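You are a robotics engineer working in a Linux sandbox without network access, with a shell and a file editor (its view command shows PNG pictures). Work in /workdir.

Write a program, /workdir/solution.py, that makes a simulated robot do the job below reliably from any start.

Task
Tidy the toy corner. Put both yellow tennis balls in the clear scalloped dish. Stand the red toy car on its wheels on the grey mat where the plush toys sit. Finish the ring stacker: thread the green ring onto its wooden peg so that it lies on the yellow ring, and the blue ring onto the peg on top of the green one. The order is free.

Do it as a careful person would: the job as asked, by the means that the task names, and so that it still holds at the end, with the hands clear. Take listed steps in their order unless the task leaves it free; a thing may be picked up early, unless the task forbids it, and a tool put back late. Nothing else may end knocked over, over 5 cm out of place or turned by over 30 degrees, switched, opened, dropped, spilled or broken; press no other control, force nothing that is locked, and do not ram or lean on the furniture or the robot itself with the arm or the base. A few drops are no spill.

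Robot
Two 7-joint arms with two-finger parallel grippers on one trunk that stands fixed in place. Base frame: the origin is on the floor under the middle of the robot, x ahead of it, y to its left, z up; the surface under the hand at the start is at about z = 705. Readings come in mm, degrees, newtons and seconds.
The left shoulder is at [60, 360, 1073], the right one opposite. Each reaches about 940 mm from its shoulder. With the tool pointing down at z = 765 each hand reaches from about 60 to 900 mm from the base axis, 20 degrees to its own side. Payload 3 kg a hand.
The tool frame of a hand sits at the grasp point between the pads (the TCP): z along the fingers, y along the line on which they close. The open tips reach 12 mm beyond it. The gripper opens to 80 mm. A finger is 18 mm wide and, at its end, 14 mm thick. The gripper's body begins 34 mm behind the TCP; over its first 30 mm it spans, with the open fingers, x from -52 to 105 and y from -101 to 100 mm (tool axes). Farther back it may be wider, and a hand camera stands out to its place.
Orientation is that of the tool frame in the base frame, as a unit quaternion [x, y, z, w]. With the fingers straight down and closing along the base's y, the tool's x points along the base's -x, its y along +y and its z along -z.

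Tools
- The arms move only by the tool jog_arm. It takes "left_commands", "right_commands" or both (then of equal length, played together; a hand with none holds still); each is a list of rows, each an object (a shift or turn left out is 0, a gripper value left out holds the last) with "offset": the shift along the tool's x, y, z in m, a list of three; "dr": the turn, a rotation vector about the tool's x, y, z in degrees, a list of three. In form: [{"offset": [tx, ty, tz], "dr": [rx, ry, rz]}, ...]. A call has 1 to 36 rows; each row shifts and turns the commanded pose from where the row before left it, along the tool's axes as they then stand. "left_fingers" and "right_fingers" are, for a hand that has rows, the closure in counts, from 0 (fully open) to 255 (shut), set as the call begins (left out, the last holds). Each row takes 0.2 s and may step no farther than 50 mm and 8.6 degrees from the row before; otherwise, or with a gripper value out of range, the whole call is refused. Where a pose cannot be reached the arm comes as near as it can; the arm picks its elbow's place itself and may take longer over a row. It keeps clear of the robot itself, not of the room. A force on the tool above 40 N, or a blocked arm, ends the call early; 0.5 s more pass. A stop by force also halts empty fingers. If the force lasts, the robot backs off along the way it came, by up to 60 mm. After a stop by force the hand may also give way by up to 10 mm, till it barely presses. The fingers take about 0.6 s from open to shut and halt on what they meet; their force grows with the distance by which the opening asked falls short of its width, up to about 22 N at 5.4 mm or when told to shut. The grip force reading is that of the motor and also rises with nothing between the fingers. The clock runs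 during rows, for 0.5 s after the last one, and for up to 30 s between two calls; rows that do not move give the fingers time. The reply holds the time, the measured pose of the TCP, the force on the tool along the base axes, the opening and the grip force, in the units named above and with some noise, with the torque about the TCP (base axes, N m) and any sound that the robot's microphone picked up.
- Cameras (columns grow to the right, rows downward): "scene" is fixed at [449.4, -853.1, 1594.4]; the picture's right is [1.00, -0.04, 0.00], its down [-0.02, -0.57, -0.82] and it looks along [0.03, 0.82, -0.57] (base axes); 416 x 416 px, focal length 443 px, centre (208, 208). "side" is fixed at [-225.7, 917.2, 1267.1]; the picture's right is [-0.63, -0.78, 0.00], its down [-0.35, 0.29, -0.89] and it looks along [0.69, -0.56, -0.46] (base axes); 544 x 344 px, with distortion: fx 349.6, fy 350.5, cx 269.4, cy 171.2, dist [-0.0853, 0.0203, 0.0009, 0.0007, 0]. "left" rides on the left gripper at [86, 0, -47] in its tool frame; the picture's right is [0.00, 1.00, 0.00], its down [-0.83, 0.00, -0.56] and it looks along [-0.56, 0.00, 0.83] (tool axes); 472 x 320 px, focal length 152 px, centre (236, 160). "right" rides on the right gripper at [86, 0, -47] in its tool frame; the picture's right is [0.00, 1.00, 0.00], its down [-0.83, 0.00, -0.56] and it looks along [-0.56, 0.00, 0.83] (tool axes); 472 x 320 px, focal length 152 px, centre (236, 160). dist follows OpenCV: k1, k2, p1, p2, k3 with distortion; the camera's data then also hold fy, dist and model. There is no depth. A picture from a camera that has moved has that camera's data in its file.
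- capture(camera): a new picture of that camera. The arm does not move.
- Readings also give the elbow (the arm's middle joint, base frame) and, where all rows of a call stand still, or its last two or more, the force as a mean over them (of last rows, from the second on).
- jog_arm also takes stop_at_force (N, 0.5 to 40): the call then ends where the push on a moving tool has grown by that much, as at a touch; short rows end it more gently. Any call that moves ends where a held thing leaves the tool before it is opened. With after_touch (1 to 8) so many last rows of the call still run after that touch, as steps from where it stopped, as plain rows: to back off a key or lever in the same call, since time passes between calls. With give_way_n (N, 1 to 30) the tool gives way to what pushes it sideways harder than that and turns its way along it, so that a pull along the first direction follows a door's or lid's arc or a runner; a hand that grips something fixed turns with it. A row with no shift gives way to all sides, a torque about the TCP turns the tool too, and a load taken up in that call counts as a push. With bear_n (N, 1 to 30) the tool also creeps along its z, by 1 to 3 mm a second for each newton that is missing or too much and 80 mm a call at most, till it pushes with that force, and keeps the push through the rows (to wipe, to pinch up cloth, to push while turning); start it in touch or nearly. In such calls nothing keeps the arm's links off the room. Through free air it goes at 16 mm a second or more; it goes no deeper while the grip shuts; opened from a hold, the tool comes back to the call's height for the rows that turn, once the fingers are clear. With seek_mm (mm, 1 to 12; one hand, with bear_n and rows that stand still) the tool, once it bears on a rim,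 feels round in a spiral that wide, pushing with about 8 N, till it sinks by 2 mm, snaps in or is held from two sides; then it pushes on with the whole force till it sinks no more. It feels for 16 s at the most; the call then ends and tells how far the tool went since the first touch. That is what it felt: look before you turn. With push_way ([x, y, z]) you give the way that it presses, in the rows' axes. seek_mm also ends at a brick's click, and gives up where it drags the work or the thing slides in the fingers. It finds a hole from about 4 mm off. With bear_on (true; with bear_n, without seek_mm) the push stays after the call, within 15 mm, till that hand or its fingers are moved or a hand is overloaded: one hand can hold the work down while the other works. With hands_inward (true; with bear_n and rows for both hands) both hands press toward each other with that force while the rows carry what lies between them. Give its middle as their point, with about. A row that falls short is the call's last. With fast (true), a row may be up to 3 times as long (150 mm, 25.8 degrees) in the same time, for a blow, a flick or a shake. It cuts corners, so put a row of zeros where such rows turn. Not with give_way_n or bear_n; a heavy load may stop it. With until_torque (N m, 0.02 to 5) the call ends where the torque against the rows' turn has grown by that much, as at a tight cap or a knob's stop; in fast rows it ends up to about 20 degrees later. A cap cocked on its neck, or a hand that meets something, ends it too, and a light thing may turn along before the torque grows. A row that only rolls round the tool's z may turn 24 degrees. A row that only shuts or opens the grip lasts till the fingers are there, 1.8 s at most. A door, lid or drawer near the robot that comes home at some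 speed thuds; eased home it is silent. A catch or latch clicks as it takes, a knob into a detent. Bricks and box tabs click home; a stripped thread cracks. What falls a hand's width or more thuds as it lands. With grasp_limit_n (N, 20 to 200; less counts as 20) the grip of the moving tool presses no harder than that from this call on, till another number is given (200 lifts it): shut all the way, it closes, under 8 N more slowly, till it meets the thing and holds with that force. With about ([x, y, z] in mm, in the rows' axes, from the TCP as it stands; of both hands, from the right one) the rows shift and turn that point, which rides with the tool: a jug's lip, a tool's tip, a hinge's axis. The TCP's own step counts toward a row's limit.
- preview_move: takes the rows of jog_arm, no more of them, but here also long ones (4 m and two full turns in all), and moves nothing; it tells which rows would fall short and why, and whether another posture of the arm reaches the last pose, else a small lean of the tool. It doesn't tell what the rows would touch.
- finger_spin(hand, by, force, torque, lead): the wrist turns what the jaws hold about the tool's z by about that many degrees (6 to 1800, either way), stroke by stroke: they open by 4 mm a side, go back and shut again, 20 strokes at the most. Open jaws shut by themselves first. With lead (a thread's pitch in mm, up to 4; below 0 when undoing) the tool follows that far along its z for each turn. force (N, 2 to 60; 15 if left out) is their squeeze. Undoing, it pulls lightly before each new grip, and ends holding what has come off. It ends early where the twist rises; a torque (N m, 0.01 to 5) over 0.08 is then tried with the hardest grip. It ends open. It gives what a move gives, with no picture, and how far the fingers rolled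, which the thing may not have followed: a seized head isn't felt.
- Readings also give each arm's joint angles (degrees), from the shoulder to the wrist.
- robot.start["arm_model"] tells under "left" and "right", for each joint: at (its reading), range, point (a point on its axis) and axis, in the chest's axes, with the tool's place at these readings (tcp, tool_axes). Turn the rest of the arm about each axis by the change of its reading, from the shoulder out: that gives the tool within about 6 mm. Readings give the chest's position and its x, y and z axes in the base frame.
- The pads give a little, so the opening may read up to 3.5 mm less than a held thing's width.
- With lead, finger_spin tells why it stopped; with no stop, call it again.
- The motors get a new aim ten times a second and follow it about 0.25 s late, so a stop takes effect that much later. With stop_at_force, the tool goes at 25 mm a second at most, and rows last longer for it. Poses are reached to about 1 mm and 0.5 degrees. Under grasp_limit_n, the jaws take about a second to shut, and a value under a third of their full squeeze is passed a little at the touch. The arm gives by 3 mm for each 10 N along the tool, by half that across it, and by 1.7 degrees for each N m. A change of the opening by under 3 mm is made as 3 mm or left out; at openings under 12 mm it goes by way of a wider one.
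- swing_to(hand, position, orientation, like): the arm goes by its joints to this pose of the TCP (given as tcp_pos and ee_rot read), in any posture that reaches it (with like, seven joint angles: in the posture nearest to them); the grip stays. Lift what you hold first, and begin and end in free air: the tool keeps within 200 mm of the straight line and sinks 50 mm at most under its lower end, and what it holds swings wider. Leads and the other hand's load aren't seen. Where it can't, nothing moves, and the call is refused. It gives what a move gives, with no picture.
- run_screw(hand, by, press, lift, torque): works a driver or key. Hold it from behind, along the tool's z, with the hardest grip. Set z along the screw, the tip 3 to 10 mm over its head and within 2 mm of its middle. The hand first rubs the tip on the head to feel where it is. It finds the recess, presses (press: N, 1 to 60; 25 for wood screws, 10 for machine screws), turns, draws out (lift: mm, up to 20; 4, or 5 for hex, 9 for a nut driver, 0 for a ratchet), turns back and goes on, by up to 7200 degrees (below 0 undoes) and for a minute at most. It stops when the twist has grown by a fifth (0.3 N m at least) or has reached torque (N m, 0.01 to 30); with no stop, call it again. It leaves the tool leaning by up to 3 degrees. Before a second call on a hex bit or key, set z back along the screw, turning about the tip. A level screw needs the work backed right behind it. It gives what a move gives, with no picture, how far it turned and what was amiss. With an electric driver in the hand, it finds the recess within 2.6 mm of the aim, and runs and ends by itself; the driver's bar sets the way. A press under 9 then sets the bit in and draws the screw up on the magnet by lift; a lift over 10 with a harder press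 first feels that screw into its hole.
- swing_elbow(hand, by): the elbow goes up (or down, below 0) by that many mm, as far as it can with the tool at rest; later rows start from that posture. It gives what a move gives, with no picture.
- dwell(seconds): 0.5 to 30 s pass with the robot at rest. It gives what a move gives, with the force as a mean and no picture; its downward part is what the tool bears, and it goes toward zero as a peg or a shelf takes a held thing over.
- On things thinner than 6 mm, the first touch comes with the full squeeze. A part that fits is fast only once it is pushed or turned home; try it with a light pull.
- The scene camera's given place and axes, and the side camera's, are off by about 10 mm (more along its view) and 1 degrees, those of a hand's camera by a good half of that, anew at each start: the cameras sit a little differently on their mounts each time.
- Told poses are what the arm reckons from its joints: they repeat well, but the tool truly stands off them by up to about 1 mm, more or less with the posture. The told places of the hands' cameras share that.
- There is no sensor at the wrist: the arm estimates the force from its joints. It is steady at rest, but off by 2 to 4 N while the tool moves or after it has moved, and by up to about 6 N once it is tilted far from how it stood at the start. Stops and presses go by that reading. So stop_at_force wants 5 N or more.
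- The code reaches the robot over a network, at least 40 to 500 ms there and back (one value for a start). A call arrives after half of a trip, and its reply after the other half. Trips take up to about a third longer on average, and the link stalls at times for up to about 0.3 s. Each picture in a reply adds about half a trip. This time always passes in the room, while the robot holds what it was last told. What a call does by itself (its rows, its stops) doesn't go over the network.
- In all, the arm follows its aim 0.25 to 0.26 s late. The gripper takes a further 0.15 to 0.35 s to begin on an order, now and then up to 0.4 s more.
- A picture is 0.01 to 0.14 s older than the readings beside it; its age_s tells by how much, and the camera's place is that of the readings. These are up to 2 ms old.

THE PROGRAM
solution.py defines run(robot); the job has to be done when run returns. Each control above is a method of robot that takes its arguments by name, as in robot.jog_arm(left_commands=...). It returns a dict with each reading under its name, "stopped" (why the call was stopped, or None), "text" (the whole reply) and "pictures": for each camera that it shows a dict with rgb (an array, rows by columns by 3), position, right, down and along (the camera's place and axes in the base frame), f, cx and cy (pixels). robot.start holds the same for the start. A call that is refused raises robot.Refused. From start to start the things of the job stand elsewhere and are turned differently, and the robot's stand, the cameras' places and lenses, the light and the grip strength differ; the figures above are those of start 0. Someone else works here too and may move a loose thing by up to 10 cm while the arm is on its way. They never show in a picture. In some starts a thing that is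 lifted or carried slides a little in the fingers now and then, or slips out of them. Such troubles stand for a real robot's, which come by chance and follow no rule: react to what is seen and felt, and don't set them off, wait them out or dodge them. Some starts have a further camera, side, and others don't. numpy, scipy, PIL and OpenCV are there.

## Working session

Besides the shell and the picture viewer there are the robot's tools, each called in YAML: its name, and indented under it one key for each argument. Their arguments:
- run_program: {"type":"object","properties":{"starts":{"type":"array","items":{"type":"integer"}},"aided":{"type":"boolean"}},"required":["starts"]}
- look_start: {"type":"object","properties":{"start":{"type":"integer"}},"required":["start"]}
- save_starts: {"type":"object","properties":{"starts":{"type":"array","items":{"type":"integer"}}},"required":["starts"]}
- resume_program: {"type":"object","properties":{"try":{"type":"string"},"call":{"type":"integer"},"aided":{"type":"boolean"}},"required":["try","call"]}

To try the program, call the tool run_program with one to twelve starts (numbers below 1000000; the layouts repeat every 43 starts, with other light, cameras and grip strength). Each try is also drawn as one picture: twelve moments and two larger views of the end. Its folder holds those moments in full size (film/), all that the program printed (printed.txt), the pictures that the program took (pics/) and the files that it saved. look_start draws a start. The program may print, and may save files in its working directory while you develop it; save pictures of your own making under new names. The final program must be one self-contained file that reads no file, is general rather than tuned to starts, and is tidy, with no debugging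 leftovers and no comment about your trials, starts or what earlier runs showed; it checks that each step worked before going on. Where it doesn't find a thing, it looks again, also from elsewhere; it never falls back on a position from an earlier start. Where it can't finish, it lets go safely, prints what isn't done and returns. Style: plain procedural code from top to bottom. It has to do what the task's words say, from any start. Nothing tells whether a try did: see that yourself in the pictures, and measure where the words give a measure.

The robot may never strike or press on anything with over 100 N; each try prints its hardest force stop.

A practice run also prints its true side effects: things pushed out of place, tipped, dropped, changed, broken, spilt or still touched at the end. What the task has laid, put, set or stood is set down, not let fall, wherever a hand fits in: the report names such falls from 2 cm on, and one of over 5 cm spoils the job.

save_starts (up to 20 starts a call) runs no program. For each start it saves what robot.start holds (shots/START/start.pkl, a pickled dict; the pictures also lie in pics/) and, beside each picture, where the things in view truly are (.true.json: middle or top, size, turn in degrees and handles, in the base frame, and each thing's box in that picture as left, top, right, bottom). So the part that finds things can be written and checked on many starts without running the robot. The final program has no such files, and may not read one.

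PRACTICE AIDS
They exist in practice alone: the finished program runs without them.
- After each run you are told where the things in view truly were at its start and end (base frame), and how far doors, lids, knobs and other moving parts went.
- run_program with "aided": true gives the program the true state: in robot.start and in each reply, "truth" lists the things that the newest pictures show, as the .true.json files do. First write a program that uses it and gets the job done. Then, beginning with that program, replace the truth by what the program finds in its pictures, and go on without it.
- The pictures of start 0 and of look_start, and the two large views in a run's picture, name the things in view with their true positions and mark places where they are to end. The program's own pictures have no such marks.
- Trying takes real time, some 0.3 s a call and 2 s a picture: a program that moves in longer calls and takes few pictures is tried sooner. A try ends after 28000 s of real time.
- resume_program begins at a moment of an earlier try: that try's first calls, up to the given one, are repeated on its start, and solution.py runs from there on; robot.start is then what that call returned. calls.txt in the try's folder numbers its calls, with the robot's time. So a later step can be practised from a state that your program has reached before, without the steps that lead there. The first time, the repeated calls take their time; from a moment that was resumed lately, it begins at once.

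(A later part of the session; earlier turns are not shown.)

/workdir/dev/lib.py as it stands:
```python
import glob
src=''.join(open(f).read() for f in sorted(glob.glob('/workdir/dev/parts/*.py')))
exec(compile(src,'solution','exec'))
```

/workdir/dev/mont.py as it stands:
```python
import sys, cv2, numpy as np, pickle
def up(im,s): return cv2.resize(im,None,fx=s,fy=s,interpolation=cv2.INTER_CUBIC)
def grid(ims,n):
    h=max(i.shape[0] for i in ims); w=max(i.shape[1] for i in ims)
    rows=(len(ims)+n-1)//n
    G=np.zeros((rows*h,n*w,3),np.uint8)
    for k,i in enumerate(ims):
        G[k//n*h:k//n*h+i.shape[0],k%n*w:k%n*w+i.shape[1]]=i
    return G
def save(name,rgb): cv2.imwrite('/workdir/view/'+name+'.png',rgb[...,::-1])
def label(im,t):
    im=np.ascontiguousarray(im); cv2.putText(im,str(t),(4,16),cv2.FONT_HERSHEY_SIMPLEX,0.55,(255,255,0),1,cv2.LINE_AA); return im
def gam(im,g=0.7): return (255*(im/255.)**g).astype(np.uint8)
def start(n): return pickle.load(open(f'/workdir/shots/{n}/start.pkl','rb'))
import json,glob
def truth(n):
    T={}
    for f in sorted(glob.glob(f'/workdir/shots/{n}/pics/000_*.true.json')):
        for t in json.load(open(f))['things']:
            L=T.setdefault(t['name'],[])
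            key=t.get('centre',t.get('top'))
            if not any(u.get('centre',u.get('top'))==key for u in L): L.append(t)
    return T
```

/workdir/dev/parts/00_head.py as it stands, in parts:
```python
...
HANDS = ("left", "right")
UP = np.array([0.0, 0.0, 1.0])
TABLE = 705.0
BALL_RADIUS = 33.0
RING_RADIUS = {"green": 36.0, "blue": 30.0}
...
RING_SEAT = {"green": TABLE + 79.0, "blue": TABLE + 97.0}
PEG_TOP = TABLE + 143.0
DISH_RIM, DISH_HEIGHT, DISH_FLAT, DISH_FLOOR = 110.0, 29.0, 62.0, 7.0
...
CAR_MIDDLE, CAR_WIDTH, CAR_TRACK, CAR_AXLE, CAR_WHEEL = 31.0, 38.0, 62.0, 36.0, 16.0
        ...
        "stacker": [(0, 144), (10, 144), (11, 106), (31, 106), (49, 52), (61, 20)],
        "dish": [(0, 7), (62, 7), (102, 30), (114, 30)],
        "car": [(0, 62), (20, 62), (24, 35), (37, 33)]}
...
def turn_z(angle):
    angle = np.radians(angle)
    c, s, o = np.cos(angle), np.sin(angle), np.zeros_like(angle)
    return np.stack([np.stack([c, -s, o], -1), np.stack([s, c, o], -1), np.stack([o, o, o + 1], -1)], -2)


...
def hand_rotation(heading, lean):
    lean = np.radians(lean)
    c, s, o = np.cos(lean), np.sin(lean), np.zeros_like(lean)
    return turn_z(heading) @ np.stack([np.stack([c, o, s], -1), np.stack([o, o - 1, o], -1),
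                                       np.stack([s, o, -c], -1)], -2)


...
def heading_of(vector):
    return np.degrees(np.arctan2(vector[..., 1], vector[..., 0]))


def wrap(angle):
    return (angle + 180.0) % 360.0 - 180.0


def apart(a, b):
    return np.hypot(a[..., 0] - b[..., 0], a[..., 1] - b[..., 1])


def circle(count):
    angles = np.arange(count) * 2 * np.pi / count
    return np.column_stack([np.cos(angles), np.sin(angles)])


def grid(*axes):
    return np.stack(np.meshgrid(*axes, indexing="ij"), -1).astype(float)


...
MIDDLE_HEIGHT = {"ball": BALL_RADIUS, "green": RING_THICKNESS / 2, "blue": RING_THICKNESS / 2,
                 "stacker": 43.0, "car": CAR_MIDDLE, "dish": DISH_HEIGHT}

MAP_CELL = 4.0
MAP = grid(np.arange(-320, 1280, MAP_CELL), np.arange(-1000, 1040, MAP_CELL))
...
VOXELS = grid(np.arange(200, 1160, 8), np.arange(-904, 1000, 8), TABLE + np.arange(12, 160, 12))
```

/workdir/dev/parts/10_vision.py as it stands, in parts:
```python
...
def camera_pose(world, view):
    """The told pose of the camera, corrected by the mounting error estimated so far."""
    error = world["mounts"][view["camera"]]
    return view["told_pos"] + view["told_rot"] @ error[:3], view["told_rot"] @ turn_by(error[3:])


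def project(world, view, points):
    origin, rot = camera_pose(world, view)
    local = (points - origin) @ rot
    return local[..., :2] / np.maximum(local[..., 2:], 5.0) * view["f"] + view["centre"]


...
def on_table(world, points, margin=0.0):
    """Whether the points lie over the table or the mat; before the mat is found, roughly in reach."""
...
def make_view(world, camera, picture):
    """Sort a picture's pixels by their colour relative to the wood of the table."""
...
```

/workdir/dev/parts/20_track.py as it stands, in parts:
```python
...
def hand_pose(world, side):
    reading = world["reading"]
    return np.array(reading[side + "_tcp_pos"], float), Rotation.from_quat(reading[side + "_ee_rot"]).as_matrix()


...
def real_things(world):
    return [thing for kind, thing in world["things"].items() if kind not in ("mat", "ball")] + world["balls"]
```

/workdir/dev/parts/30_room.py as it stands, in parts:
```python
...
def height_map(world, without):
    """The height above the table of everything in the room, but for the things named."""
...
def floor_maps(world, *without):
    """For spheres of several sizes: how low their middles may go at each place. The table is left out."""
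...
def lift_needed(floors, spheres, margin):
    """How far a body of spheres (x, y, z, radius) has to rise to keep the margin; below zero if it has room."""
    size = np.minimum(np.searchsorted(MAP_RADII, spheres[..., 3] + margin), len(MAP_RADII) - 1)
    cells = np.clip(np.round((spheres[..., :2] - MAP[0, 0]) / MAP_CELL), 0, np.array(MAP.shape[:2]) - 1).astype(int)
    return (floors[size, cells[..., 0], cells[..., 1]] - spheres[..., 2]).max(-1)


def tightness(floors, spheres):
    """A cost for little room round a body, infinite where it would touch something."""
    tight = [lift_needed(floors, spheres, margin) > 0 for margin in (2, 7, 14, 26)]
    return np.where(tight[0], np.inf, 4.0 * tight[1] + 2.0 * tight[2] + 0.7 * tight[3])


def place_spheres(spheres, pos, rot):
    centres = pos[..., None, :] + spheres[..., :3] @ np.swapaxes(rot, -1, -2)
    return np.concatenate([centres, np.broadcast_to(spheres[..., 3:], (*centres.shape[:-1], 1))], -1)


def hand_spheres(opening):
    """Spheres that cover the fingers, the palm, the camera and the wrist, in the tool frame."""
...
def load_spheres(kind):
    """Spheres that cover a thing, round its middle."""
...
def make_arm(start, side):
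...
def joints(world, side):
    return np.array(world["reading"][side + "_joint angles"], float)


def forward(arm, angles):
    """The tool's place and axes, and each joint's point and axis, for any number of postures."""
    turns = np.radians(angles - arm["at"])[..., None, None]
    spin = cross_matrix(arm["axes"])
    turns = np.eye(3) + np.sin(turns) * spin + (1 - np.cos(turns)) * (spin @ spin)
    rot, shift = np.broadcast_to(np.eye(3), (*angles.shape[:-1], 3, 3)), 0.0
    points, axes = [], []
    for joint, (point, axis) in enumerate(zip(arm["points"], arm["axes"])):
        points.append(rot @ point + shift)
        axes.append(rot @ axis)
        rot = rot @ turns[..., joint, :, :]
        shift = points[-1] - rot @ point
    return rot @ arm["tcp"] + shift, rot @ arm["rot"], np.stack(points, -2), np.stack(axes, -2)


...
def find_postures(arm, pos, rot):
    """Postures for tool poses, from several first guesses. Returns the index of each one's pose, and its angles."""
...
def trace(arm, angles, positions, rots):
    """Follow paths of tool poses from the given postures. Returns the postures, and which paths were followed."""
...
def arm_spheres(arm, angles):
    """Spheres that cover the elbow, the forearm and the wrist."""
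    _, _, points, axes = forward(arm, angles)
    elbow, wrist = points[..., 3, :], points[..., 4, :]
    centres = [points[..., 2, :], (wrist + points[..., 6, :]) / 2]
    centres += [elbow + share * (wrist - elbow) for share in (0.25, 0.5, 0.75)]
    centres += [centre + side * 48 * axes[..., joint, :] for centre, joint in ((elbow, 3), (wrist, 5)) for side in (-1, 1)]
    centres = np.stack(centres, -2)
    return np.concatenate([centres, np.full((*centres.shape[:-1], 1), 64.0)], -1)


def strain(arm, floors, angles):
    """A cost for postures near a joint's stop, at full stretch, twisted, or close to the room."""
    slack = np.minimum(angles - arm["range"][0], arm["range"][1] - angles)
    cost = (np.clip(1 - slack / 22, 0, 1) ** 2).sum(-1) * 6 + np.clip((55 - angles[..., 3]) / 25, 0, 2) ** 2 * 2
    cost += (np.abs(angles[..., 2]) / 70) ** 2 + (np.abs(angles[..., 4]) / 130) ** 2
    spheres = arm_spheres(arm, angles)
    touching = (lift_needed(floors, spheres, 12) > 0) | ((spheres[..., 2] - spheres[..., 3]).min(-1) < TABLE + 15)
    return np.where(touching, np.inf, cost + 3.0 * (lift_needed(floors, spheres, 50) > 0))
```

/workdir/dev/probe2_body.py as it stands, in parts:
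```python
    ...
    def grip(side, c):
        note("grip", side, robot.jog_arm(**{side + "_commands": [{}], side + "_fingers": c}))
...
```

```bash
cd /workdir/dev; python3 - <<'EOF'
p='parts/00_head.py'
s=open(p).read()
s=s.replace('''"dish": [(0, 7), (62, 7), (102, 30), (114, 30)],''','''"dish": [(0, 0), (62, 0), (63, 8), (102, 30), (114, 30)],''')
s=s.replace('''MAP_CELL = 4.0''','''RING_LEAN = 44.0
ENTRY, HOVER = 50.0, 100.0

MAP_CELL = 4.0''')
open(p,'w').write(s)
EOF
cat > parts/40_plan.py <<'EOF'
# ---------------------------------------------------------------- planning

def make_grip(use, heading, lean, offset, width, opening=80.0):
    """A way to hold a thing, in the thing's own level axes. It serves to place it, to shift it or to drag it."""
    return {"use": use, "rot": hand_rotation(float(heading), float(lean)), "offset": np.array(offset, float),
            "width": width, "opening": opening}


def grips_for(kind):
    if kind == "ball":
        return [make_grip("place", heading, lean, -4 * hand_rotation(heading, lean)[:, 2], 2 * BALL_RADIUS)
                for heading in range(0, 360, 15) for lean in (0, 15, 30, 45)]
    if kind in RING_SEAT:
        return [make_grip("place" if lean == RING_LEAN else "shift", heading, lean,
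                          turn_z(heading) @ (-lean / 22, 0, 7.3), 2 * RING_RADIUS[kind])
                for lean, step in ((RING_LEAN, 10), (20, 20), (0, 20)) for heading in range(0, 360, step)]
    low = CAR_WHEEL + 2.5 - CAR_MIDDLE
    grips = [make_grip("place", heading, lean, (-5, 0, 7 + lean / 6), CAR_WIDTH)
             for heading in (0, 180) for lean in (0, 12, 24, 35, 43, 49)]
    for end in (-1, 1):
        grips.append(make_grip("drag", 90 + 90 * end, 46, (end * (CAR_AXLE + 4), 0, low), CAR_TRACK))
        grips += [make_grip("drag", -90 * side, 46, (end * CAR_AXLE, side * 35, low), 2 * CAR_WHEEL, 55.0) for side in (-1, 1)]
    return grips


def grip_pose(thing, grip):
    return thing["pos"] + thing["rot"] @ grip["offset"], thing["rot"] @ grip["rot"]


def grasp_options(world, side, thing, grips, floors, haste):
    """Each grip and posture in which this arm can come down on the thing. Haste is the cost of a degree of travel."""
    arm = world["arms"][side]
    pos, rot = map(np.array, zip(*(grip_pose(thing, grip) for grip in grips)))
    hands = np.array([hand_spheres(grip["opening"]) for grip in grips])
    way = pos[:, None] - np.linspace(0, ENTRY, 4)[:, None] * rot[:, None, :, 2]
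    tight = tightness(floors, place_spheres(hands[:, None], way, rot[:, None])).max(1)
    rise = np.maximum(HOVER, lift_needed(floors, place_spheres(hands, way[:, -1], rot), 40))
    usable = np.flatnonzero(np.isfinite(tight) & (rise < 400) & (np.linalg.norm(pos - arm["points"][0], axis=1) < 950))
    if not len(usable):
        return []
    index, angles = find_postures(arm, pos[usable], rot[usable])
    if not len(index):
        return []
    index = usable[index]
    way = np.hstack([way[index, ::3], way[index, -1:] + rise[index, None, None] * [[0.3], [0.65], [1.0]] * UP])
    postures, followed = trace(arm, angles, way, np.repeat(rot[index, None], way.shape[1], 1))
    costs = tight[index] + strain(arm, floors, postures).max(1) + haste * np.abs(postures[:, -1] - joints(world, side)).max(1)
    load = place_spheres(load_spheres(thing["kind"]), thing["pos"], thing["rot"])
    return [{"grip": grips[i], "angles": posture[0], "hover": posture[-1], "cost": cost, "pos": pos[i], "rot": rot[i],
             "spheres": np.vstack([place_spheres(hands[i], pos[i], rot[i]), load])}
            for i, posture, cost, good in zip(index, postures, costs, followed) if good and np.isfinite(cost)]


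def final_target(world, thing, floors):
    """Where the thing is to end: places for its middle with their costs, and from where it is lowered there."""
    kind = thing["kind"]
    if kind == "car":
        offsets = grid(np.arange(95, 160, 10), np.arange(105, 330, 15), [CAR_MIDDLE]).reshape(-1, 3)
        costs = np.clip(140 - offsets[:, 0], 0, None) / 25 + np.clip(150 - offsets[:, 1], 0, None) / 25
        return {"places": world["corner"] * (1, 1, 0) + TABLE * UP + offsets, "costs": costs,
                "above": 15.0, "back": 0.0, "floors": floors}
    if kind == "ball":
        others = [ball["pos"] for ball in world["balls"] if ball is not thing and in_dish(world, ball)]
        radii = np.repeat((20, 36, 48, 60, 72, 80), 24)
        offsets = np.column_stack([np.tile(circle(24), (6, 1)) * radii[:, None], 0.5 * np.clip(radii - 55, 0, None)])
        places = world["things"]["dish"]["pos"] * (1, 1, 0) + (TABLE + DISH_FLOOR + BALL_RADIUS) * UP + offsets
        costs = np.abs(radii - 38) / 12
        for other in others:
            costs = costs + np.clip(80 - apart(places, other), 0, None) / 2 + 100 * (apart(places, other) < 69)
        return {"places": places, "costs": costs, "above": 40.0, "back": 0.0, "floors": floors}
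    stacker = world["things"]["stacker"]
    return {"places": stacker["pos"][None] * (1, 1, 0) + RING_SEAT[kind] * UP, "costs": np.zeros(1),
            "above": PEG_TOP + 20 - RING_SEAT[kind], "back": 80.0, "floors": floor_maps(world, thing, stacker)}


def spare_target(world, thing, floors, wish):
    """Free places on the table where the thing can be put down and taken anew, the nearer to the wish the better."""
    kind = thing["kind"]
    places = grid(np.arange(330, 860, 20), np.arange(-700, 800, 20), [TABLE + MIDDLE_HEIGHT[kind]]).reshape(-1, 3)
    places = places[on_table(world, places, 110)]
    if "dish" in world["things"]:
        places = places[apart(places, world["things"]["dish"]["pos"]) > DISH_RIM]
    room = [lift_needed(floors, np.column_stack([places, np.full(len(places), radius)])[:, None], 0) > 0 for radius in (55, 80, 120)]
    costs = apart(places, wish) / 40 + 100 * room[0] + 4 * room[1] + 2 * room[2]
    return {"places": places, "costs": costs, "above": 12.0, "back": 0.0, "floors": floors}


def draw(world, costs, count):
    odds = np.exp(-(costs - costs.min()) / 2.5) + 0.02 * (costs < costs.min() + 20)
    return world["dice"].choice(len(costs), count, p=odds / odds.sum())


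def plan_carry(world, side, thing, options, target, floors):
    """The cheapest of many paths on which the hand, from one of the options, brings the thing over a place."""
    arm, dice, middle, count, steps = world["arms"][side], world["dice"], thing["pos"], 2500, 33
    start_costs = np.array([option["cost"] for option in options])
    start, goal = draw(world, start_costs, count), draw(world, target["costs"], count)
    turn = np.round(dice.uniform(-1, 1, count) * dice.choice((0, 45, 110, 200), count, p=(0.1, 0.25, 0.35, 0.3)))
    bow = dice.choice((0, -0.15, 0.15, -0.35, 0.35), count, p=(0.5, 0.125, 0.125, 0.125, 0.125))
    spheres = np.array([option["spheres"] for option in options]) - (*middle, 0)
    ends = place_spheres(spheres[start], target["places"][goal], turn_z(turn))
    costs = start_costs[start] + target["costs"][goal] + np.abs(turn) / 70 + 2 * np.abs(bow)
    costs += tightness(target["floors"], ends[:, :-len(load_spheres(thing["kind"]))])
    costs += apart(target["places"][goal], middle) / 250
    kept = np.argsort(costs + dice.uniform(0, 6, count))[:320]
    kept = kept[costs[kept] < 90]
    if not len(kept):
        return None
    start, places, turn, bow, costs = start[kept], target["places"][goal[kept]], turn[kept], bow[kept], costs[kept]
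    pos, rot, angles = (np.array([option[key] for option in options])[start] for key in ("pos", "rot", "angles"))
    dragged = np.array([option["grip"]["use"] == "drag" for option in options])[start]

    share = np.linspace(0, 1, steps)
    turns = turn_z(turn[:, None] * share)
    ahead = turn_z(heading_of(rot[:, :, 0]) + turn)[:, :, 0]
    chord = (places - target["back"] * ahead - middle) * (1, 1, 0)
    path = middle + share[:, None] * chord[:, None] + np.sin(np.pi * share)[:, None] * (bow[:, None] * np.cross(UP, chord))[:, None]
    lift = lift_needed(floors, place_spheres(spheres[start, None], path, turns), 14)
    costs = np.where(dragged & (lift[:, 6:].max(1) > 0), np.inf, costs)
    lift = np.maximum(lift, TABLE + MIDDLE_HEIGHT[thing["kind"]] + 12 - middle[2])
    lift[:, 0] = np.maximum(lift[:, 0], 0)
    lift[:, -1] = np.maximum(lift[:, -1], places[:, 2] + target["above"] - middle[2])
    stride = np.maximum(np.linalg.norm(chord, axis=1), 40) / (steps - 1)
    spread = np.maximum(np.abs(np.subtract.outer(np.arange(steps), np.arange(steps))) - 1, 0)
    lift = np.where(dragged[:, None], 0.5, (lift[:, None] - 1.5 * stride[:, None, None] * spread).max(2))
    path = path + np.minimum(lift, 500)[..., None] * UP
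    costs += (path[..., 2] - TABLE - MIDDLE_HEIGHT[thing["kind"]]).mean(1) * (stride * steps + 100) / 7000
    costs += np.where(on_table(world, path[:, 4:], 40).all(1), 0, 10)

    rots = turns @ rot[:, None]
    path = path + (turns @ (pos - middle)[:, None, :, None])[..., 0]
    over = path[:, -1] + target["back"] * ahead
    down = places + turn_z(turn).dot(np.eye(3)).__matmul__((pos - middle)[..., None])[..., 0]
    last = np.stack([over, (over + down) / 2, down, down - ENTRY * rots[:, -1, :, 2]], 1)
    postures, followed = trace(arm, angles, np.hstack([path[:, ::2], last]), np.hstack([rots[:, ::2], rots[:, [-1] * 4]]))
    costs = np.where(followed & (lift.max(1) < 350), costs + strain(arm, floors, postures).max(1), np.inf)
    best = costs.argmin()
    if not np.isfinite(costs[best]):
        return None
    return {"side": side, "option": options[start[best]], "cost": costs[best], "place": places[best],
            "path": list(zip(path[best], rots[best])), "postures": postures[best]}


def plan_pick(world, thing, haste):
    """How to take the thing: straight to where it belongs if an arm can do that, else to a handier place."""
    floors = floor_maps(world, thing)
    final = final_target(world, thing, floors)
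    options = {side: grasp_options(world, side, thing, grips_for(thing["kind"]), floors, haste) for side in HANDS}
    shoulder = min((arm["points"][0] for arm in world["arms"].values()), key=lambda point: apart(point, final["places"][0]))
    toward = (thing["pos"] - shoulder) * (1, 1, 0)
    handy = shoulder + toward * 560 / np.linalg.norm(toward) + world["dice"].normal(0, 15 + 40 * thing["shifts"], 3)
    spare = spare_target(world, thing, floors, handy)
    plans = []
    for target, uses, extra in ((final, ("place",), 0), (spare, ("place", "shift"), 14), (spare, ("drag",), 17)):
        for side in 2 * HANDS:
            usable = [option for option in options[side] if option["grip"]["use"] in uses]
            if usable and all(plan["cost"] > extra + min(option["cost"] for option in usable) for plan in plans):
                plan = plan_carry(world, side, thing, usable, target, floors)
                if plan is not None:
                    plans.append(dict(plan, cost=plan["cost"] + extra * (1 + thing["shifts"]), wish=None if target is final else handy))
    return min(plans, key=lambda plan: plan["cost"], default=None)


def in_dish(world, ball):
    return "dish" in world["things"] and apart(ball["pos"], world["things"]["dish"]["pos"]) < DISH_RIM - 25


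EOF
sed -i 's/turn_z(turn).dot(np.eye(3)).__matmul__((pos - middle)\[..., None\])\[..., 0\]/(turns[:, -1] @ (pos - middle)[..., None])[..., 0]/' parts/40_plan.py
cat > t_plan.py <<'EOF'
from lib import *
from mont import start,truth,pickle
import time,sys
np.set_printoptions(suppress=True,linewidth=170,precision=2)
NM={'ball':'tennis ball','green':'green stacking ring','blue':'blue stacking ring','car':'toy car','stacker':'ring stacker','dish':'clear scalloped dish'}
def true_world(n):
    s=start(n); T=truth(n); corner=np.array(T['grey top'][0]['top'])-[203,224,0.]
    w=dict(mounts={c:np.zeros(6) for c in s['pictures']},corner=corner,wood={},things={},reading=s,tracks=[],anchors=[],sightings=[],views=[],balls=[],load=None,
           arms={h:make_arm(s,h) for h in HANDS},dice=np.random.default_rng(0))
    w['free votes']=np.zeros(VOXELS.shape[:-1],int); w['full votes']=np.zeros(VOXELS.shape[:-1],int)
    for k,nm in NM.items():
        for t in T[nm]:
            th=dict(kind=k,pos=np.array([*t['centre'][:2],TABLE+MIDDLE_HEIGHT[k]]),rot=turn_z(t['yaw'] if k=='car' else 0.),shifts=0)
            w['things'][k]=th
            if k=='ball': w['balls'].append(th)
    for nm,L in T.items():
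        for t in L:
            if nm not in NM.values() and 'size' in t and 'centre' in t and 'stacking' not in nm:
                c=np.array(t['centre']); loc=(VOXELS-c)@turn_z(t['yaw'])
                w['full votes'][(np.abs(loc)<np.array(t['size'])/2+2).all(-1)]=9
    return w
if __name__=='__main__':
  for n in map(int,sys.argv[1:]):
    w=true_world(n); out=[]; t0=time.time()
    for th in [w['things'][k] for k in ('car','green','blue')]+w['balls']:
        for tr in range(4):
            p=plan_pick(w,th,0.01)
            if p is None: out.append(th['kind']+' NONE'); break
            o=p['option']; zs=np.array([q[0][2] for q in p['path']])-o['pos'][2]
            turn=wrap(heading_of(p['path'][-1][1][:,0])-heading_of(o['rot'][:,0]))
            out.append('%s:%s %s%s c%.0f L%.0f t%.0f z%.0f'%(th['kind'][:2],p['side'][0],o['grip']['use'],'' if p['wish'] is None else '*',p['cost'],np.degrees(np.arccos(-o['rot'][2,2])),turn,zs.max()))
            th['pos']=p['place']; th['rot']=turn_z(turn)@th['rot'] if th['kind']=='car' else th['rot']
            if p['wish'] is None: break
            th['shifts']+=1
    print(n,'%.0fs'%(time.time()-t0),' | '.join(out),flush=True)
EOF
python3 t_plan.py 0 1 2 3 4 5 6 7 8 9 > /tmp/a.txt 2>&1 & python3 t_plan.py 10 11 12 13 14 15 16 17 18 19 > /tmp/b.txt 2>&1; wait; cat /tmp/a.txt /tmp/b.txt
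```

```text
0 5s ca:l place c6 L35 t63 z15 | gr:l place c9 L44 t-105 z154 | bl:l place c11 L44 t0 z154 | ba:l place c4 L15 t0 z53 | ba:l place c8 L15 t-40 z60
1 5s ca:r place c5 L43 t6 z15 | gr:r place c9 L44 t49 z154 | bl:r place c11 L44 t5 z154 | ba:l place c5 L30 t-1 z53 | ba:l place c8 L15 t-1 z60
2 5s ca:l drag* c23 L46 t-31 z0 | ca:l place c3 L0 t0 z15 | gr:r place c11 L44 t59 z154 | bl:l place c11 L44 t0 z154 | ba:l place c4 L15 t0 z53 | ba:l place c9 L15 t16 z65
3 5s ca:l place c9 L49 t7 z15 | gr:l place c9 L44 t-24 z154 | bl:r place c11 L44 t0 z154 | ba:l place c5 L45 t-4 z53 | ba:l place c9 L45 t-6 z60
4 6s ca:l drag* c24 L46 t60 z0 | ca:l place c2 L0 t0 z15 | gr:r place c7 L44 t43 z154 | bl:r place c12 L44 t-10 z154 | ba:l place c4 L15 t0 z53 | ba:l place c7 L0 t2 z53
5 6s ca:l drag* c38 L46 t21 z0 | ca:l place c1 L0 t-3 z15 | gr:l place c7 L44 t-29 z154 | bl:l place c11 L44 t-7 z154 | ba:l place c4 L30 t7 z53 | ba:r place c10 L45 t-7 z60
6 5s ca:l drag* c33 L46 t130 z0 | ca:l place c2 L0 t0 z15 | gr:r place c6 L44 t31 z154 | bl:r place c11 L44 t-8 z154 | ba:l place c4 L0 t8 z53 | ba:l place c9 L15 t17 z60
7 5s car NONE | gr:r place c8 L44 t82 z154 | bl:r place c12 L44 t-27 z154 | ba:l place c5 L45 t-28 z53 | ba:l place c9 L45 t-32 z60
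8 5s ca:l drag* c24 L46 t52 z0 | ca:l place c3 L0 t0 z15 | gr:r place c6 L44 t16 z154 | bl:l place c12 L44 t-23 z154 | ba:l place c4 L0 t0 z53 | ba:l place c9 L45 t-60 z60
9 5s car NONE | gr:r place c9 L44 t0 z154 | bl:r place c11 L44 t-14 z154 | ba:l place c5 L0 t0 z53 | ba:r place c7 L0 t0 z60
10 5s ca:l drag* c30 L46 t0 z0 | ca:l place c2 L24 t-1 z15 | gr:r place c8 L44 t0 z154 | bl:r place c11 L44 t-5 z154 | ba:l place c4 L0 t0 z53 | ba:l place c7 L0 t0 z53
11 6s ca:l place c5 L24 t4 z15 | gr:r place c7 L44 t30 z154 | bl:r place c10 L44 t0 z154 | ba:l place c4 L0 t8 z53 | ba:r place c8 L15 t4 z63
12 5s ca:l place c3 L49 t0 z15 | gr:r place c7 L44 t36 z154 | bl:r place c11 L44 t0 z154 | ba:l place c4 L0 t-12 z53 | ba:l place c7 L0 t0 z53
13 5s car NONE | gr:l place c7 L44 t27 z154 | bl:r place c10 L44 t0 z154 | ba:l place c4 L15 t0 z53 | ba:l place c8 L45 t0 z60
14 6s ca:r place c12 L35 t136 z50 | gr:r place c8 L44 t2 z154 | bl:r place c11 L44 t0 z154 | ba:r place c6 L45 t0 z53 | ba:l place c7 L15 t18 z60
15 7s ca:r place* c27 L35 t-7 z50 | ca:l place c5 L35 t-60 z27 | gr:r place c8 L44 t8 z154 | bl:r place c10 L44 t0 z154 | ba:l place c5 L15 t-24 z53 | ba:l place c8 L0 t0 z60
16 7s car NONE | gr:r place c8 L44 t0 z154 | bl:r shift* c16 L0 t0 z12 | bl:r place c11 L44 t4 z154 | ba:l place c5 L45 t0 z53 | ba:r place c8 L0 t0 z53
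17 4s car NONE | gr:l place c7 L44 t0 z154 | bl:r place c10 L44 t1 z154 | ba:l place c4 L15 t4 z53 | ba:l place c8 L45 t0 z60
18 6s ca:r drag* c29 L46 t71 z0 | ca:l place c2 L0 t0 z15 | gr:r place c8 L44 t-19 z154 | bl:r place c13 L44 t3 z154 | ba:l place c4 L0 t0 z53 | ba:r place c8 L0 t22 z53
19 5s car NONE | gr:l place c7 L44 t78 z154 | bl:r place c10 L44 t0 z154 | ba:l place c4 L0 t0 z53 | ba:l place c10 L30 t-38 z60
```

```bash
cd /workdir/dev; cat > t_none.py <<'EOF'
from t_plan import *
for n in map(int,sys.argv[1:]):
    w=true_world(n); th=w['things']['car']; fl=floor_maps(w,th); G=grips_for('car')
    print(n,'car',th['pos'],'yaw',heading_of(th['rot'][:,0]).round(),'corner',w['corner'][:2],'others',[(t['kind'],(t['pos']-th['pos'])[:2].round()) for t in real_things(w) if t is not th and apart(t['pos'],th['pos'])<260])
    for side in HANDS:
        arm=w['arms'][side]; d=th['pos']-arm['points'][0]
        if np.linalg.norm(d)>1020: continue
        print('  ',side,'dist',np.linalg.norm(d).round(),'az',heading_of(d).round())
        for g in G:
            if g['use']!='drag': continue
            p,R=grip_pose(th,g); i,a=find_postures(arm,p[None],R[None])
            way=p-np.linspace(0,ENTRY,4)[:,None]*R[:,2]
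            t=tightness(fl,place_spheres(hand_spheres(g['opening']),way,R)).max()
            wr=np.linalg.norm(p-207*R[:,2]-arm['points'][0])
            if wr<830: print('      head',heading_of(R[:,0]).round(),'w',g['width'],'tcp',np.linalg.norm(p-arm['points'][0]).round(),'wrist',wr.round(),'tight',t,'n',len(i),a[:1].round(), strain(arm,fl,a).min() if len(i) else '')
        print('      options',[(o['grip']['use'],round(o['cost'])) for o in grasp_options(w,side,th,G,fl,0.01)])
EOF
python3 t_none.py 7 9 13 16 17 19
```

```text
7 car [ 906. -163.  736.] yaw 87.0 corner [712. -16.] others [('stacker', array([ -41., -196.]))]
   right dist 932.0 az 13.0
      head -3.0 w 32.0 tcp 896.0 wrist 712.0 tight 2.7 n 4 [[ 18.  76. -19.  62. -56.  -2. -99.]] 0.2594966310823592
      head -3.0 w 32.0 tcp 915.0 wrist 736.0 tight 0.0 n 3 [[  23.   80.  -17.   55.  -45.    6. -107.]] 3.299386794777122
      options [('drag', 4), ('drag', 7), ('drag', 4)]
9 car [ 925. -134.  736.] yaw -46.0 corner [712.  84.] others []
   right dist 955.0 az 15.0
      head 44.0 w 32.0 tcp 915.0 wrist 747.0 tight 2.7 n 1 [[ 9. 80. 15. 53. 51. 15. 96.]] inf
      head 44.0 w 32.0 tcp 949.0 wrist 788.0 tight 0.0 n 0 [] 
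      options []
13 car [874. -75. 736.] yaw -153.0 corner [662. 235.] others []
   left dist 982.0 az -28.0
      head -63.0 w 32.0 tcp 980.0 wrist 830.0 tight 0.0 n 0 [] 
      head -63.0 w 32.0 tcp 941.0 wrist 783.0 tight 0.0 n 0 [] 
      options []
   right dist 926.0 az 19.0
      head 27.0 w 62.0 tcp 894.0 wrist 706.0 tight 2.7 n 3 [[   6.   78.   11.   64.  -46.   -8. -155.]] 3.461176037286208
      options [('drag', 8)]
16 car [ 894. -140.  736.] yaw -67.0 corner [712. -16.] others [('blue', array([-249.,  -67.])), ('dish', array([-197.,  117.]))]
   right dist 926.0 az 15.0
      head 23.0 w 32.0 tcp 894.0 wrist 706.0 tight inf n 5 [[   7.   78.    7.   64.  -46.   -8. -150.]] 3.7418065436794365
      head 23.0 w 32.0 tcp 904.0 wrist 718.0 tight 0.7 n 4 [[ 12.  78.   8.  56.  65.   1. 103.]] 3.7393645184352424
      options [('drag', 5), ('drag', 5)]
17 car [879.  49. 736.] yaw -118.0 corner [712.  84.] others []
   left dist 939.0 az -21.0
      head -28.0 w 32.0 tcp 916.0 wrist 730.0 tight 0.0 n 2 [[   6.   83.   18.   58.  -19.   -3. -187.]] inf
      head -28.0 w 32.0 tcp 907.0 wrist 719.0 tight 0.0 n 5 [[  14.   80.    8.   61.  -29.   -6. -165.]] inf
      options []
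   right dist 975.0 az 27.0
      head 62.0 w 62.0 tcp 950.0 wrist 796.0 tight 0.0 n 0 [] 
      head -28.0 w 32.0 tcp 934.0 wrist 816.0 tight 0.0 n 0 [] 
      options []
19 car [931. 183. 736.] yaw 62.0 corner [662. 235.] others [('dish', array([-251.,  -46.]))]
   left dist 950.0 az -11.0
      head -28.0 w 32.0 tcp 915.0 wrist 732.0 tight 6.7 n 2 [[  -6.   85.   28.   58.  -29.   -0. -192.]] 4.134348090073692
      head -28.0 w 32.0 tcp 934.0 wrist 756.0 tight inf n 2 [[ 10.  87.   1.  40.  54.  15. 113.]] 11.833022159119354
      options [('drag', 12)]
```

```bash
cd /workdir/dev; python3 - <<'EOF'
p='parts/30_room.py'
s=open(p).read()
a=s.index('    elbow, wrist = points[..., 3, :]'); b=s.index('def strain')
s=s[:a]+'''    elbow, wrist, hinge = points[..., 3, :], points[..., 4, :], axes[..., 5, :]
    back = axes[..., 4, :] * np.sign(np.sum(axes[..., 4, :] * (elbow - wrist), -1, keepdims=True))
    parts = [(points[..., 2, :], 62), (elbow + 55 * axes[..., 3, :], 60), (elbow - 55 * axes[..., 3, :], 60),
             (wrist + 300 * back, 62), (wrist + 220 * back, 60), (wrist + 150 * back + 50 * hinge, 56),
             (wrist + 75 * back + 78 * hinge, 48), (wrist + 74 * hinge, 54), (wrist, 55), ((wrist + points[..., 6, :]) / 2, 54)]
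    return np.stack([np.concatenate([centre, np.full_like(centre[..., :1], radius)], -1) for centre, radius in parts], -2)


'''+s[b:]
s=s.replace('''    touching = (lift_needed(floors, spheres, 12) > 0) | ((spheres[..., 2] - spheres[..., 3]).min(-1) < TABLE + 15)
    return np.where(touching, np.inf, cost + 3.0 * (lift_needed(floors, spheres, 50) > 0))''','''    height = (spheres[..., 2] - spheres[..., 3]).min(-1) - TABLE
    cost += 3.0 * (lift_needed(floors, spheres, 40) > 0) + np.clip(40 - height, 0, None) / 10
    return np.where((lift_needed(floors, spheres, 10) > 0) | (height < 8), np.inf, cost)''')
open(p,'w').write(s)
EOF
cat > t_spheres.py <<'EOF'
from t_plan import *
from mont import save,up,gam
import mont,pickle
ims=[]
sh=pickle.load(open('/workdir/runs/004_start0/shots.pkl','rb'))
L=[(start(0),start(0)['pictures']['side'],'side'),(start(12),start(12)['pictures']['side'],'side')]+[(dict(r,arm_model=start(0)['arm_model']),p,'scene') for c,p,r,t in sh if c=='scene'][:1]+[(start(12),start(12)['pictures']['scene'],'scene')]
for s,p,c in L:
    w=true_world(0); w['arms']={h:make_arm(s,h) for h in HANDS}; w['reading']=s
    v=make_view(w,c,p); im=up(gam(v['rgb'].astype(np.uint8)),1.3).copy()
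    for h in HANDS:
        S=np.vstack([arm_spheres(w['arms'][h],joints(w,h)),place_spheres(hand_spheres(80),*hand_pose(w,h))[-4:]])
        o,R=camera_pose(w,v)
        for q in S:
            d=((q[:3]-o)@R)[2]
            if d>100: cv2.circle(im,tuple((project(w,v,q[:3])*1.3).astype(int).tolist()),int(q[3]/d*v['f']*1.3),(255,0,0) if h=='left' else (0,255,0),1)
    ims.append(im)
save('t',mont.grid([ims[1],ims[3],ims[0],ims[2]],2))
print(start(0)['arm_model']['right']['axis'])
EOF
python3 t_spheres.py
```

```text
[[0.0, 0.0, 1.0], [-0.5027, 0.8645, 0.0], [0.4094, 0.238, 0.8808], [-0.5528, 0.8327, 0.0319], [0.7332, 0.5042, -0.4563], [-0.5667, 0.824, -0.0001], [0.0, -0.0002, -1.0]]
```

View /workdir/view/t.png

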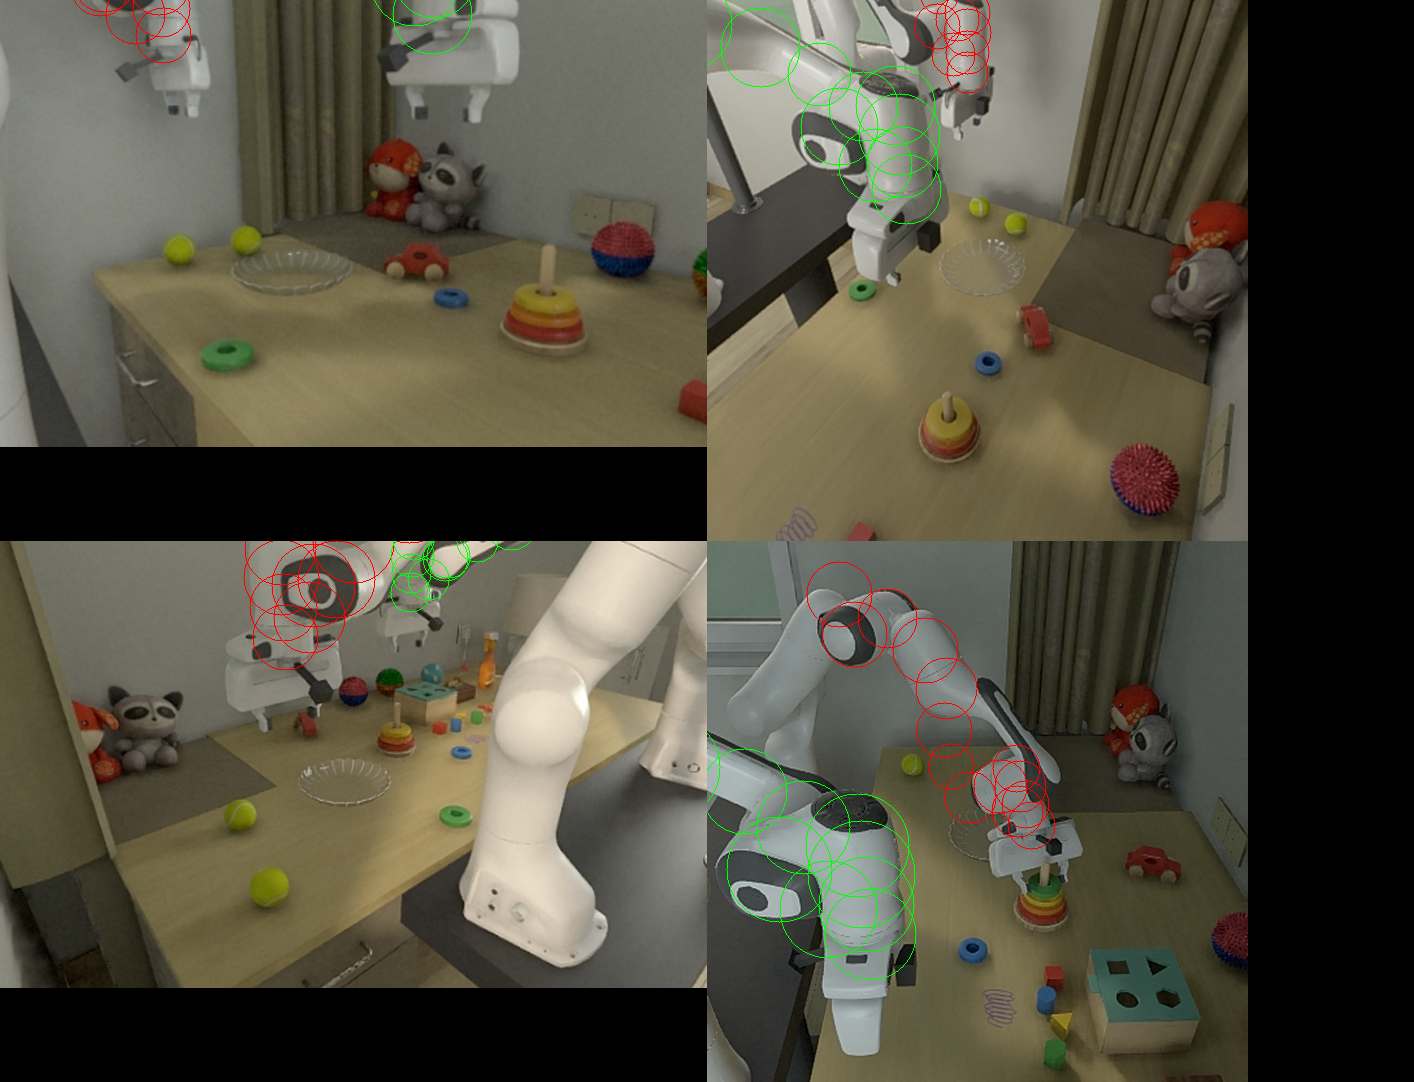

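```bash
cd /workdir/dev; python3 - <<'EOF'
p='parts/30_room.py'
s=open(p).read()
s=s.replace('''    elbow, wrist, hinge = points[..., 3, :], points[..., 4, :], axes[..., 5, :]
''','''    elbow, wrist, hinge = points[..., 3, :], points[..., 4, :], axes[..., 5, :] * np.sign(arm["axes"][0, 2])
''')
s=s.replace('''"""Spheres that cover the elbow, the forearm and the wrist."""''','''"""Spheres that cover the elbow, the forearm and the wrist. The two arms are mirror images."""''')
open(p,'w').write(s)
p='parts/40_plan.py'
s=open(p).read()
a=s.index('    shoulder = min((arm'); b=s.index('def in_dish')
s=s[:a]+'''    shoulder = min((arm["points"][0] for arm in world["arms"].values()), key=lambda point: apart(point, final["places"][0]))
    plans = []
    for uses, extra in ((("place",), 0), (("place", "shift"), 14), (("drag",), 17)):
        for side in 2 * HANDS:
            usable = [option for option in options[side] if option["grip"]["use"] in uses]
            if not usable or any(plan["cost"] < extra + min(option["cost"] for option in usable) for plan in plans):
                continue
            base, reach = (world["arms"][side]["points"][0], 710) if "drag" in uses else (shoulder, 560)
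            wish = base + (thing["pos"] - base) * reach / apart(thing["pos"], base)
            wish = wish + world["dice"].normal(0, 15 + 30 * thing["shifts"], 3) if extra else None
            target = spare_target(world, thing, floors, wish) if extra else final
            plan = plan_carry(world, side, thing, usable, target, floors)
            if plan is not None:
                plans.append(dict(plan, cost=plan["cost"] + extra * (1 + thing["shifts"]), wish=wish))
    return min(plans, key=lambda plan: plan["cost"], default=None)


'''+s[b:]
s=s.replace('costs = apart(places, wish) / 40 +','costs = apart(places, wish) / 30 +')
s=s.replace('np.arange(330, 860, 20), np.arange(-700, 800, 20), [TABLE','np.arange(330, 840, 15), np.arange(-700, 800, 15), [TABLE')
open(p,'w').write(s)
EOF
python3 t_plan.py 0 1 2 3 4 5 6 7 8 9 > /tmp/a.txt 2>&1 & python3 t_plan.py 10 11 12 13 14 15 16 17 18 19 > /tmp/b.txt 2>&1; wait; cat /tmp/a.txt /tmp/b.txt | sed 's/| gr.*//'
```

```text
0 4s ca:l place c5 L35 t34 z15 
1 5s ca:r place c5 L43 t6 z15 
2 5s ca:l drag* c20 L46 t-23 z0 | ca:l place c3 L0 t0 z15 
3 4s ca:l place c9 L49 t7 z15 
4 6s ca:l drag* c25 L46 t31 z0 | ca:l place c2 L35 t0 z15 
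5 6s ca:l drag* c39 L46 t36 z0 | ca:l place c1 L24 t0 z15 
6 5s ca:l drag* c26 L46 t-33 z0 | ca:l place c2 L35 t0 z15 
7 8s ca:r drag* c27 L46 t-17 z0 | ca:r place* c35 L0 t0 z39 | ca:l place c3 L35 t-19 z15 
8 5s ca:l drag* c22 L46 t48 z0 | ca:l place c2 L0 t0 z15 
9 6s ca:r drag* c33 L46 t49 z0 | ca:l place c4 L43 t18 z15 
10 5s ca:l drag* c21 L46 t-10 z0 | ca:l place c2 L35 t-7 z15 
11 5s ca:l place c5 L24 t4 z15 
12 5s ca:l place c3 L49 t6 z15 
13 7s ca:r place* c30 L35 t-45 z13 | ca:l place c6 L0 t0 z50 
14 5s ca:r place c12 L35 t136 z50 
15 8s ca:r drag* c21 L46 t0 z0 | ca:r place* c38 L0 t11 z50 | ca:l place c4 L0 t-4 z25 
16 7s car NONE 
17 6s ca:l drag* c27 L46 t-6 z0 | ca:l place c2 L43 t-1 z15 
18 7s ca:r drag* c22 L46 t-18 z0 | ca:r place* c37 L12 t0 z12 | ca:l place c2 L0 t-21 z15 
19 5s car NONE 
```

```bash
cd /workdir/dev; cat > t_dbg.py <<'EOF'
import lib,sys,re
src=lib.src.replace('''    best = costs.argmin()
''','''    print('   ',side,options[0]["grip"]["use"],'kept',len(kept),'followed',followed.sum(),'strain ok',np.isfinite(strain(arm, floors, postures).max(1)).sum(),'free',(lift0[:,6:].max(1)<=0).sum(),'first blocked',np.bincount((lift0>0).sum(1))[:34],'finite',np.isfinite(costs).sum())
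    best = costs.argmin()
''').replace('''    costs = np.where(dragged &''','''    lift0=lift.copy()
    costs = np.where(dragged &''')
import t_plan
exec(src,t_plan.__dict__)
for n in map(int,sys.argv[1:]):
    w=t_plan.true_world(n); print(n); t_plan.plan_pick(w,w['things']['car'],0.01)
    import numpy as np,mont,cv2
    H=t_plan.height_map(w,()); mont.save('h%d'%n,cv2.applyColorMap(np.clip(H*2,0,255).astype(np.uint8)[::-1,::-1][40:300,60:460],cv2.COLORMAP_JET))
EOF
python3 t_dbg.py 16 19; python3 -c "
import cv2,numpy as np
cv2.imwrite('/workdir/view/t.png',np.hstack([cv2.imread('/workdir/view/h%d.png'%n) for n in (16,19)]))"
```

```text
16
    right drag kept 320 followed 47 strain ok 143 free 21 first blocked [12  9  3  5 11  7  5  9 10  9  8  1  5  3  3  5  1  4  5  4  5  5  9 12 31 23 18 25 23 13 14 15  8] finite 0
    right drag kept 320 followed 59 strain ok 137 free 28 first blocked [16  4  8  6  7 10  5 12  4  4  4  2  1  2  3  1  3  8  6  4  3  8  7 16 21 27 28 14 21 20 17 19  9] finite 0
19
    left drag kept 320 followed 64 strain ok 288 free 0 first blocked [ 0  0  0  0  0  0  0  0  0  0  0  0  0  1  1  1  1  1  0  2  1  2  3 10 19 24 25 39 40 42 30 23 18 37] finite 0
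    left drag kept 320 followed 95 strain ok 283 free 0 first blocked [ 0  0  0  0  0  0  0  0  0  0  0  0  0  0  1  0  1  3  2  3  1  1  8  9 17 27 25 33 32 36 37 32 22 30] finite 0
```

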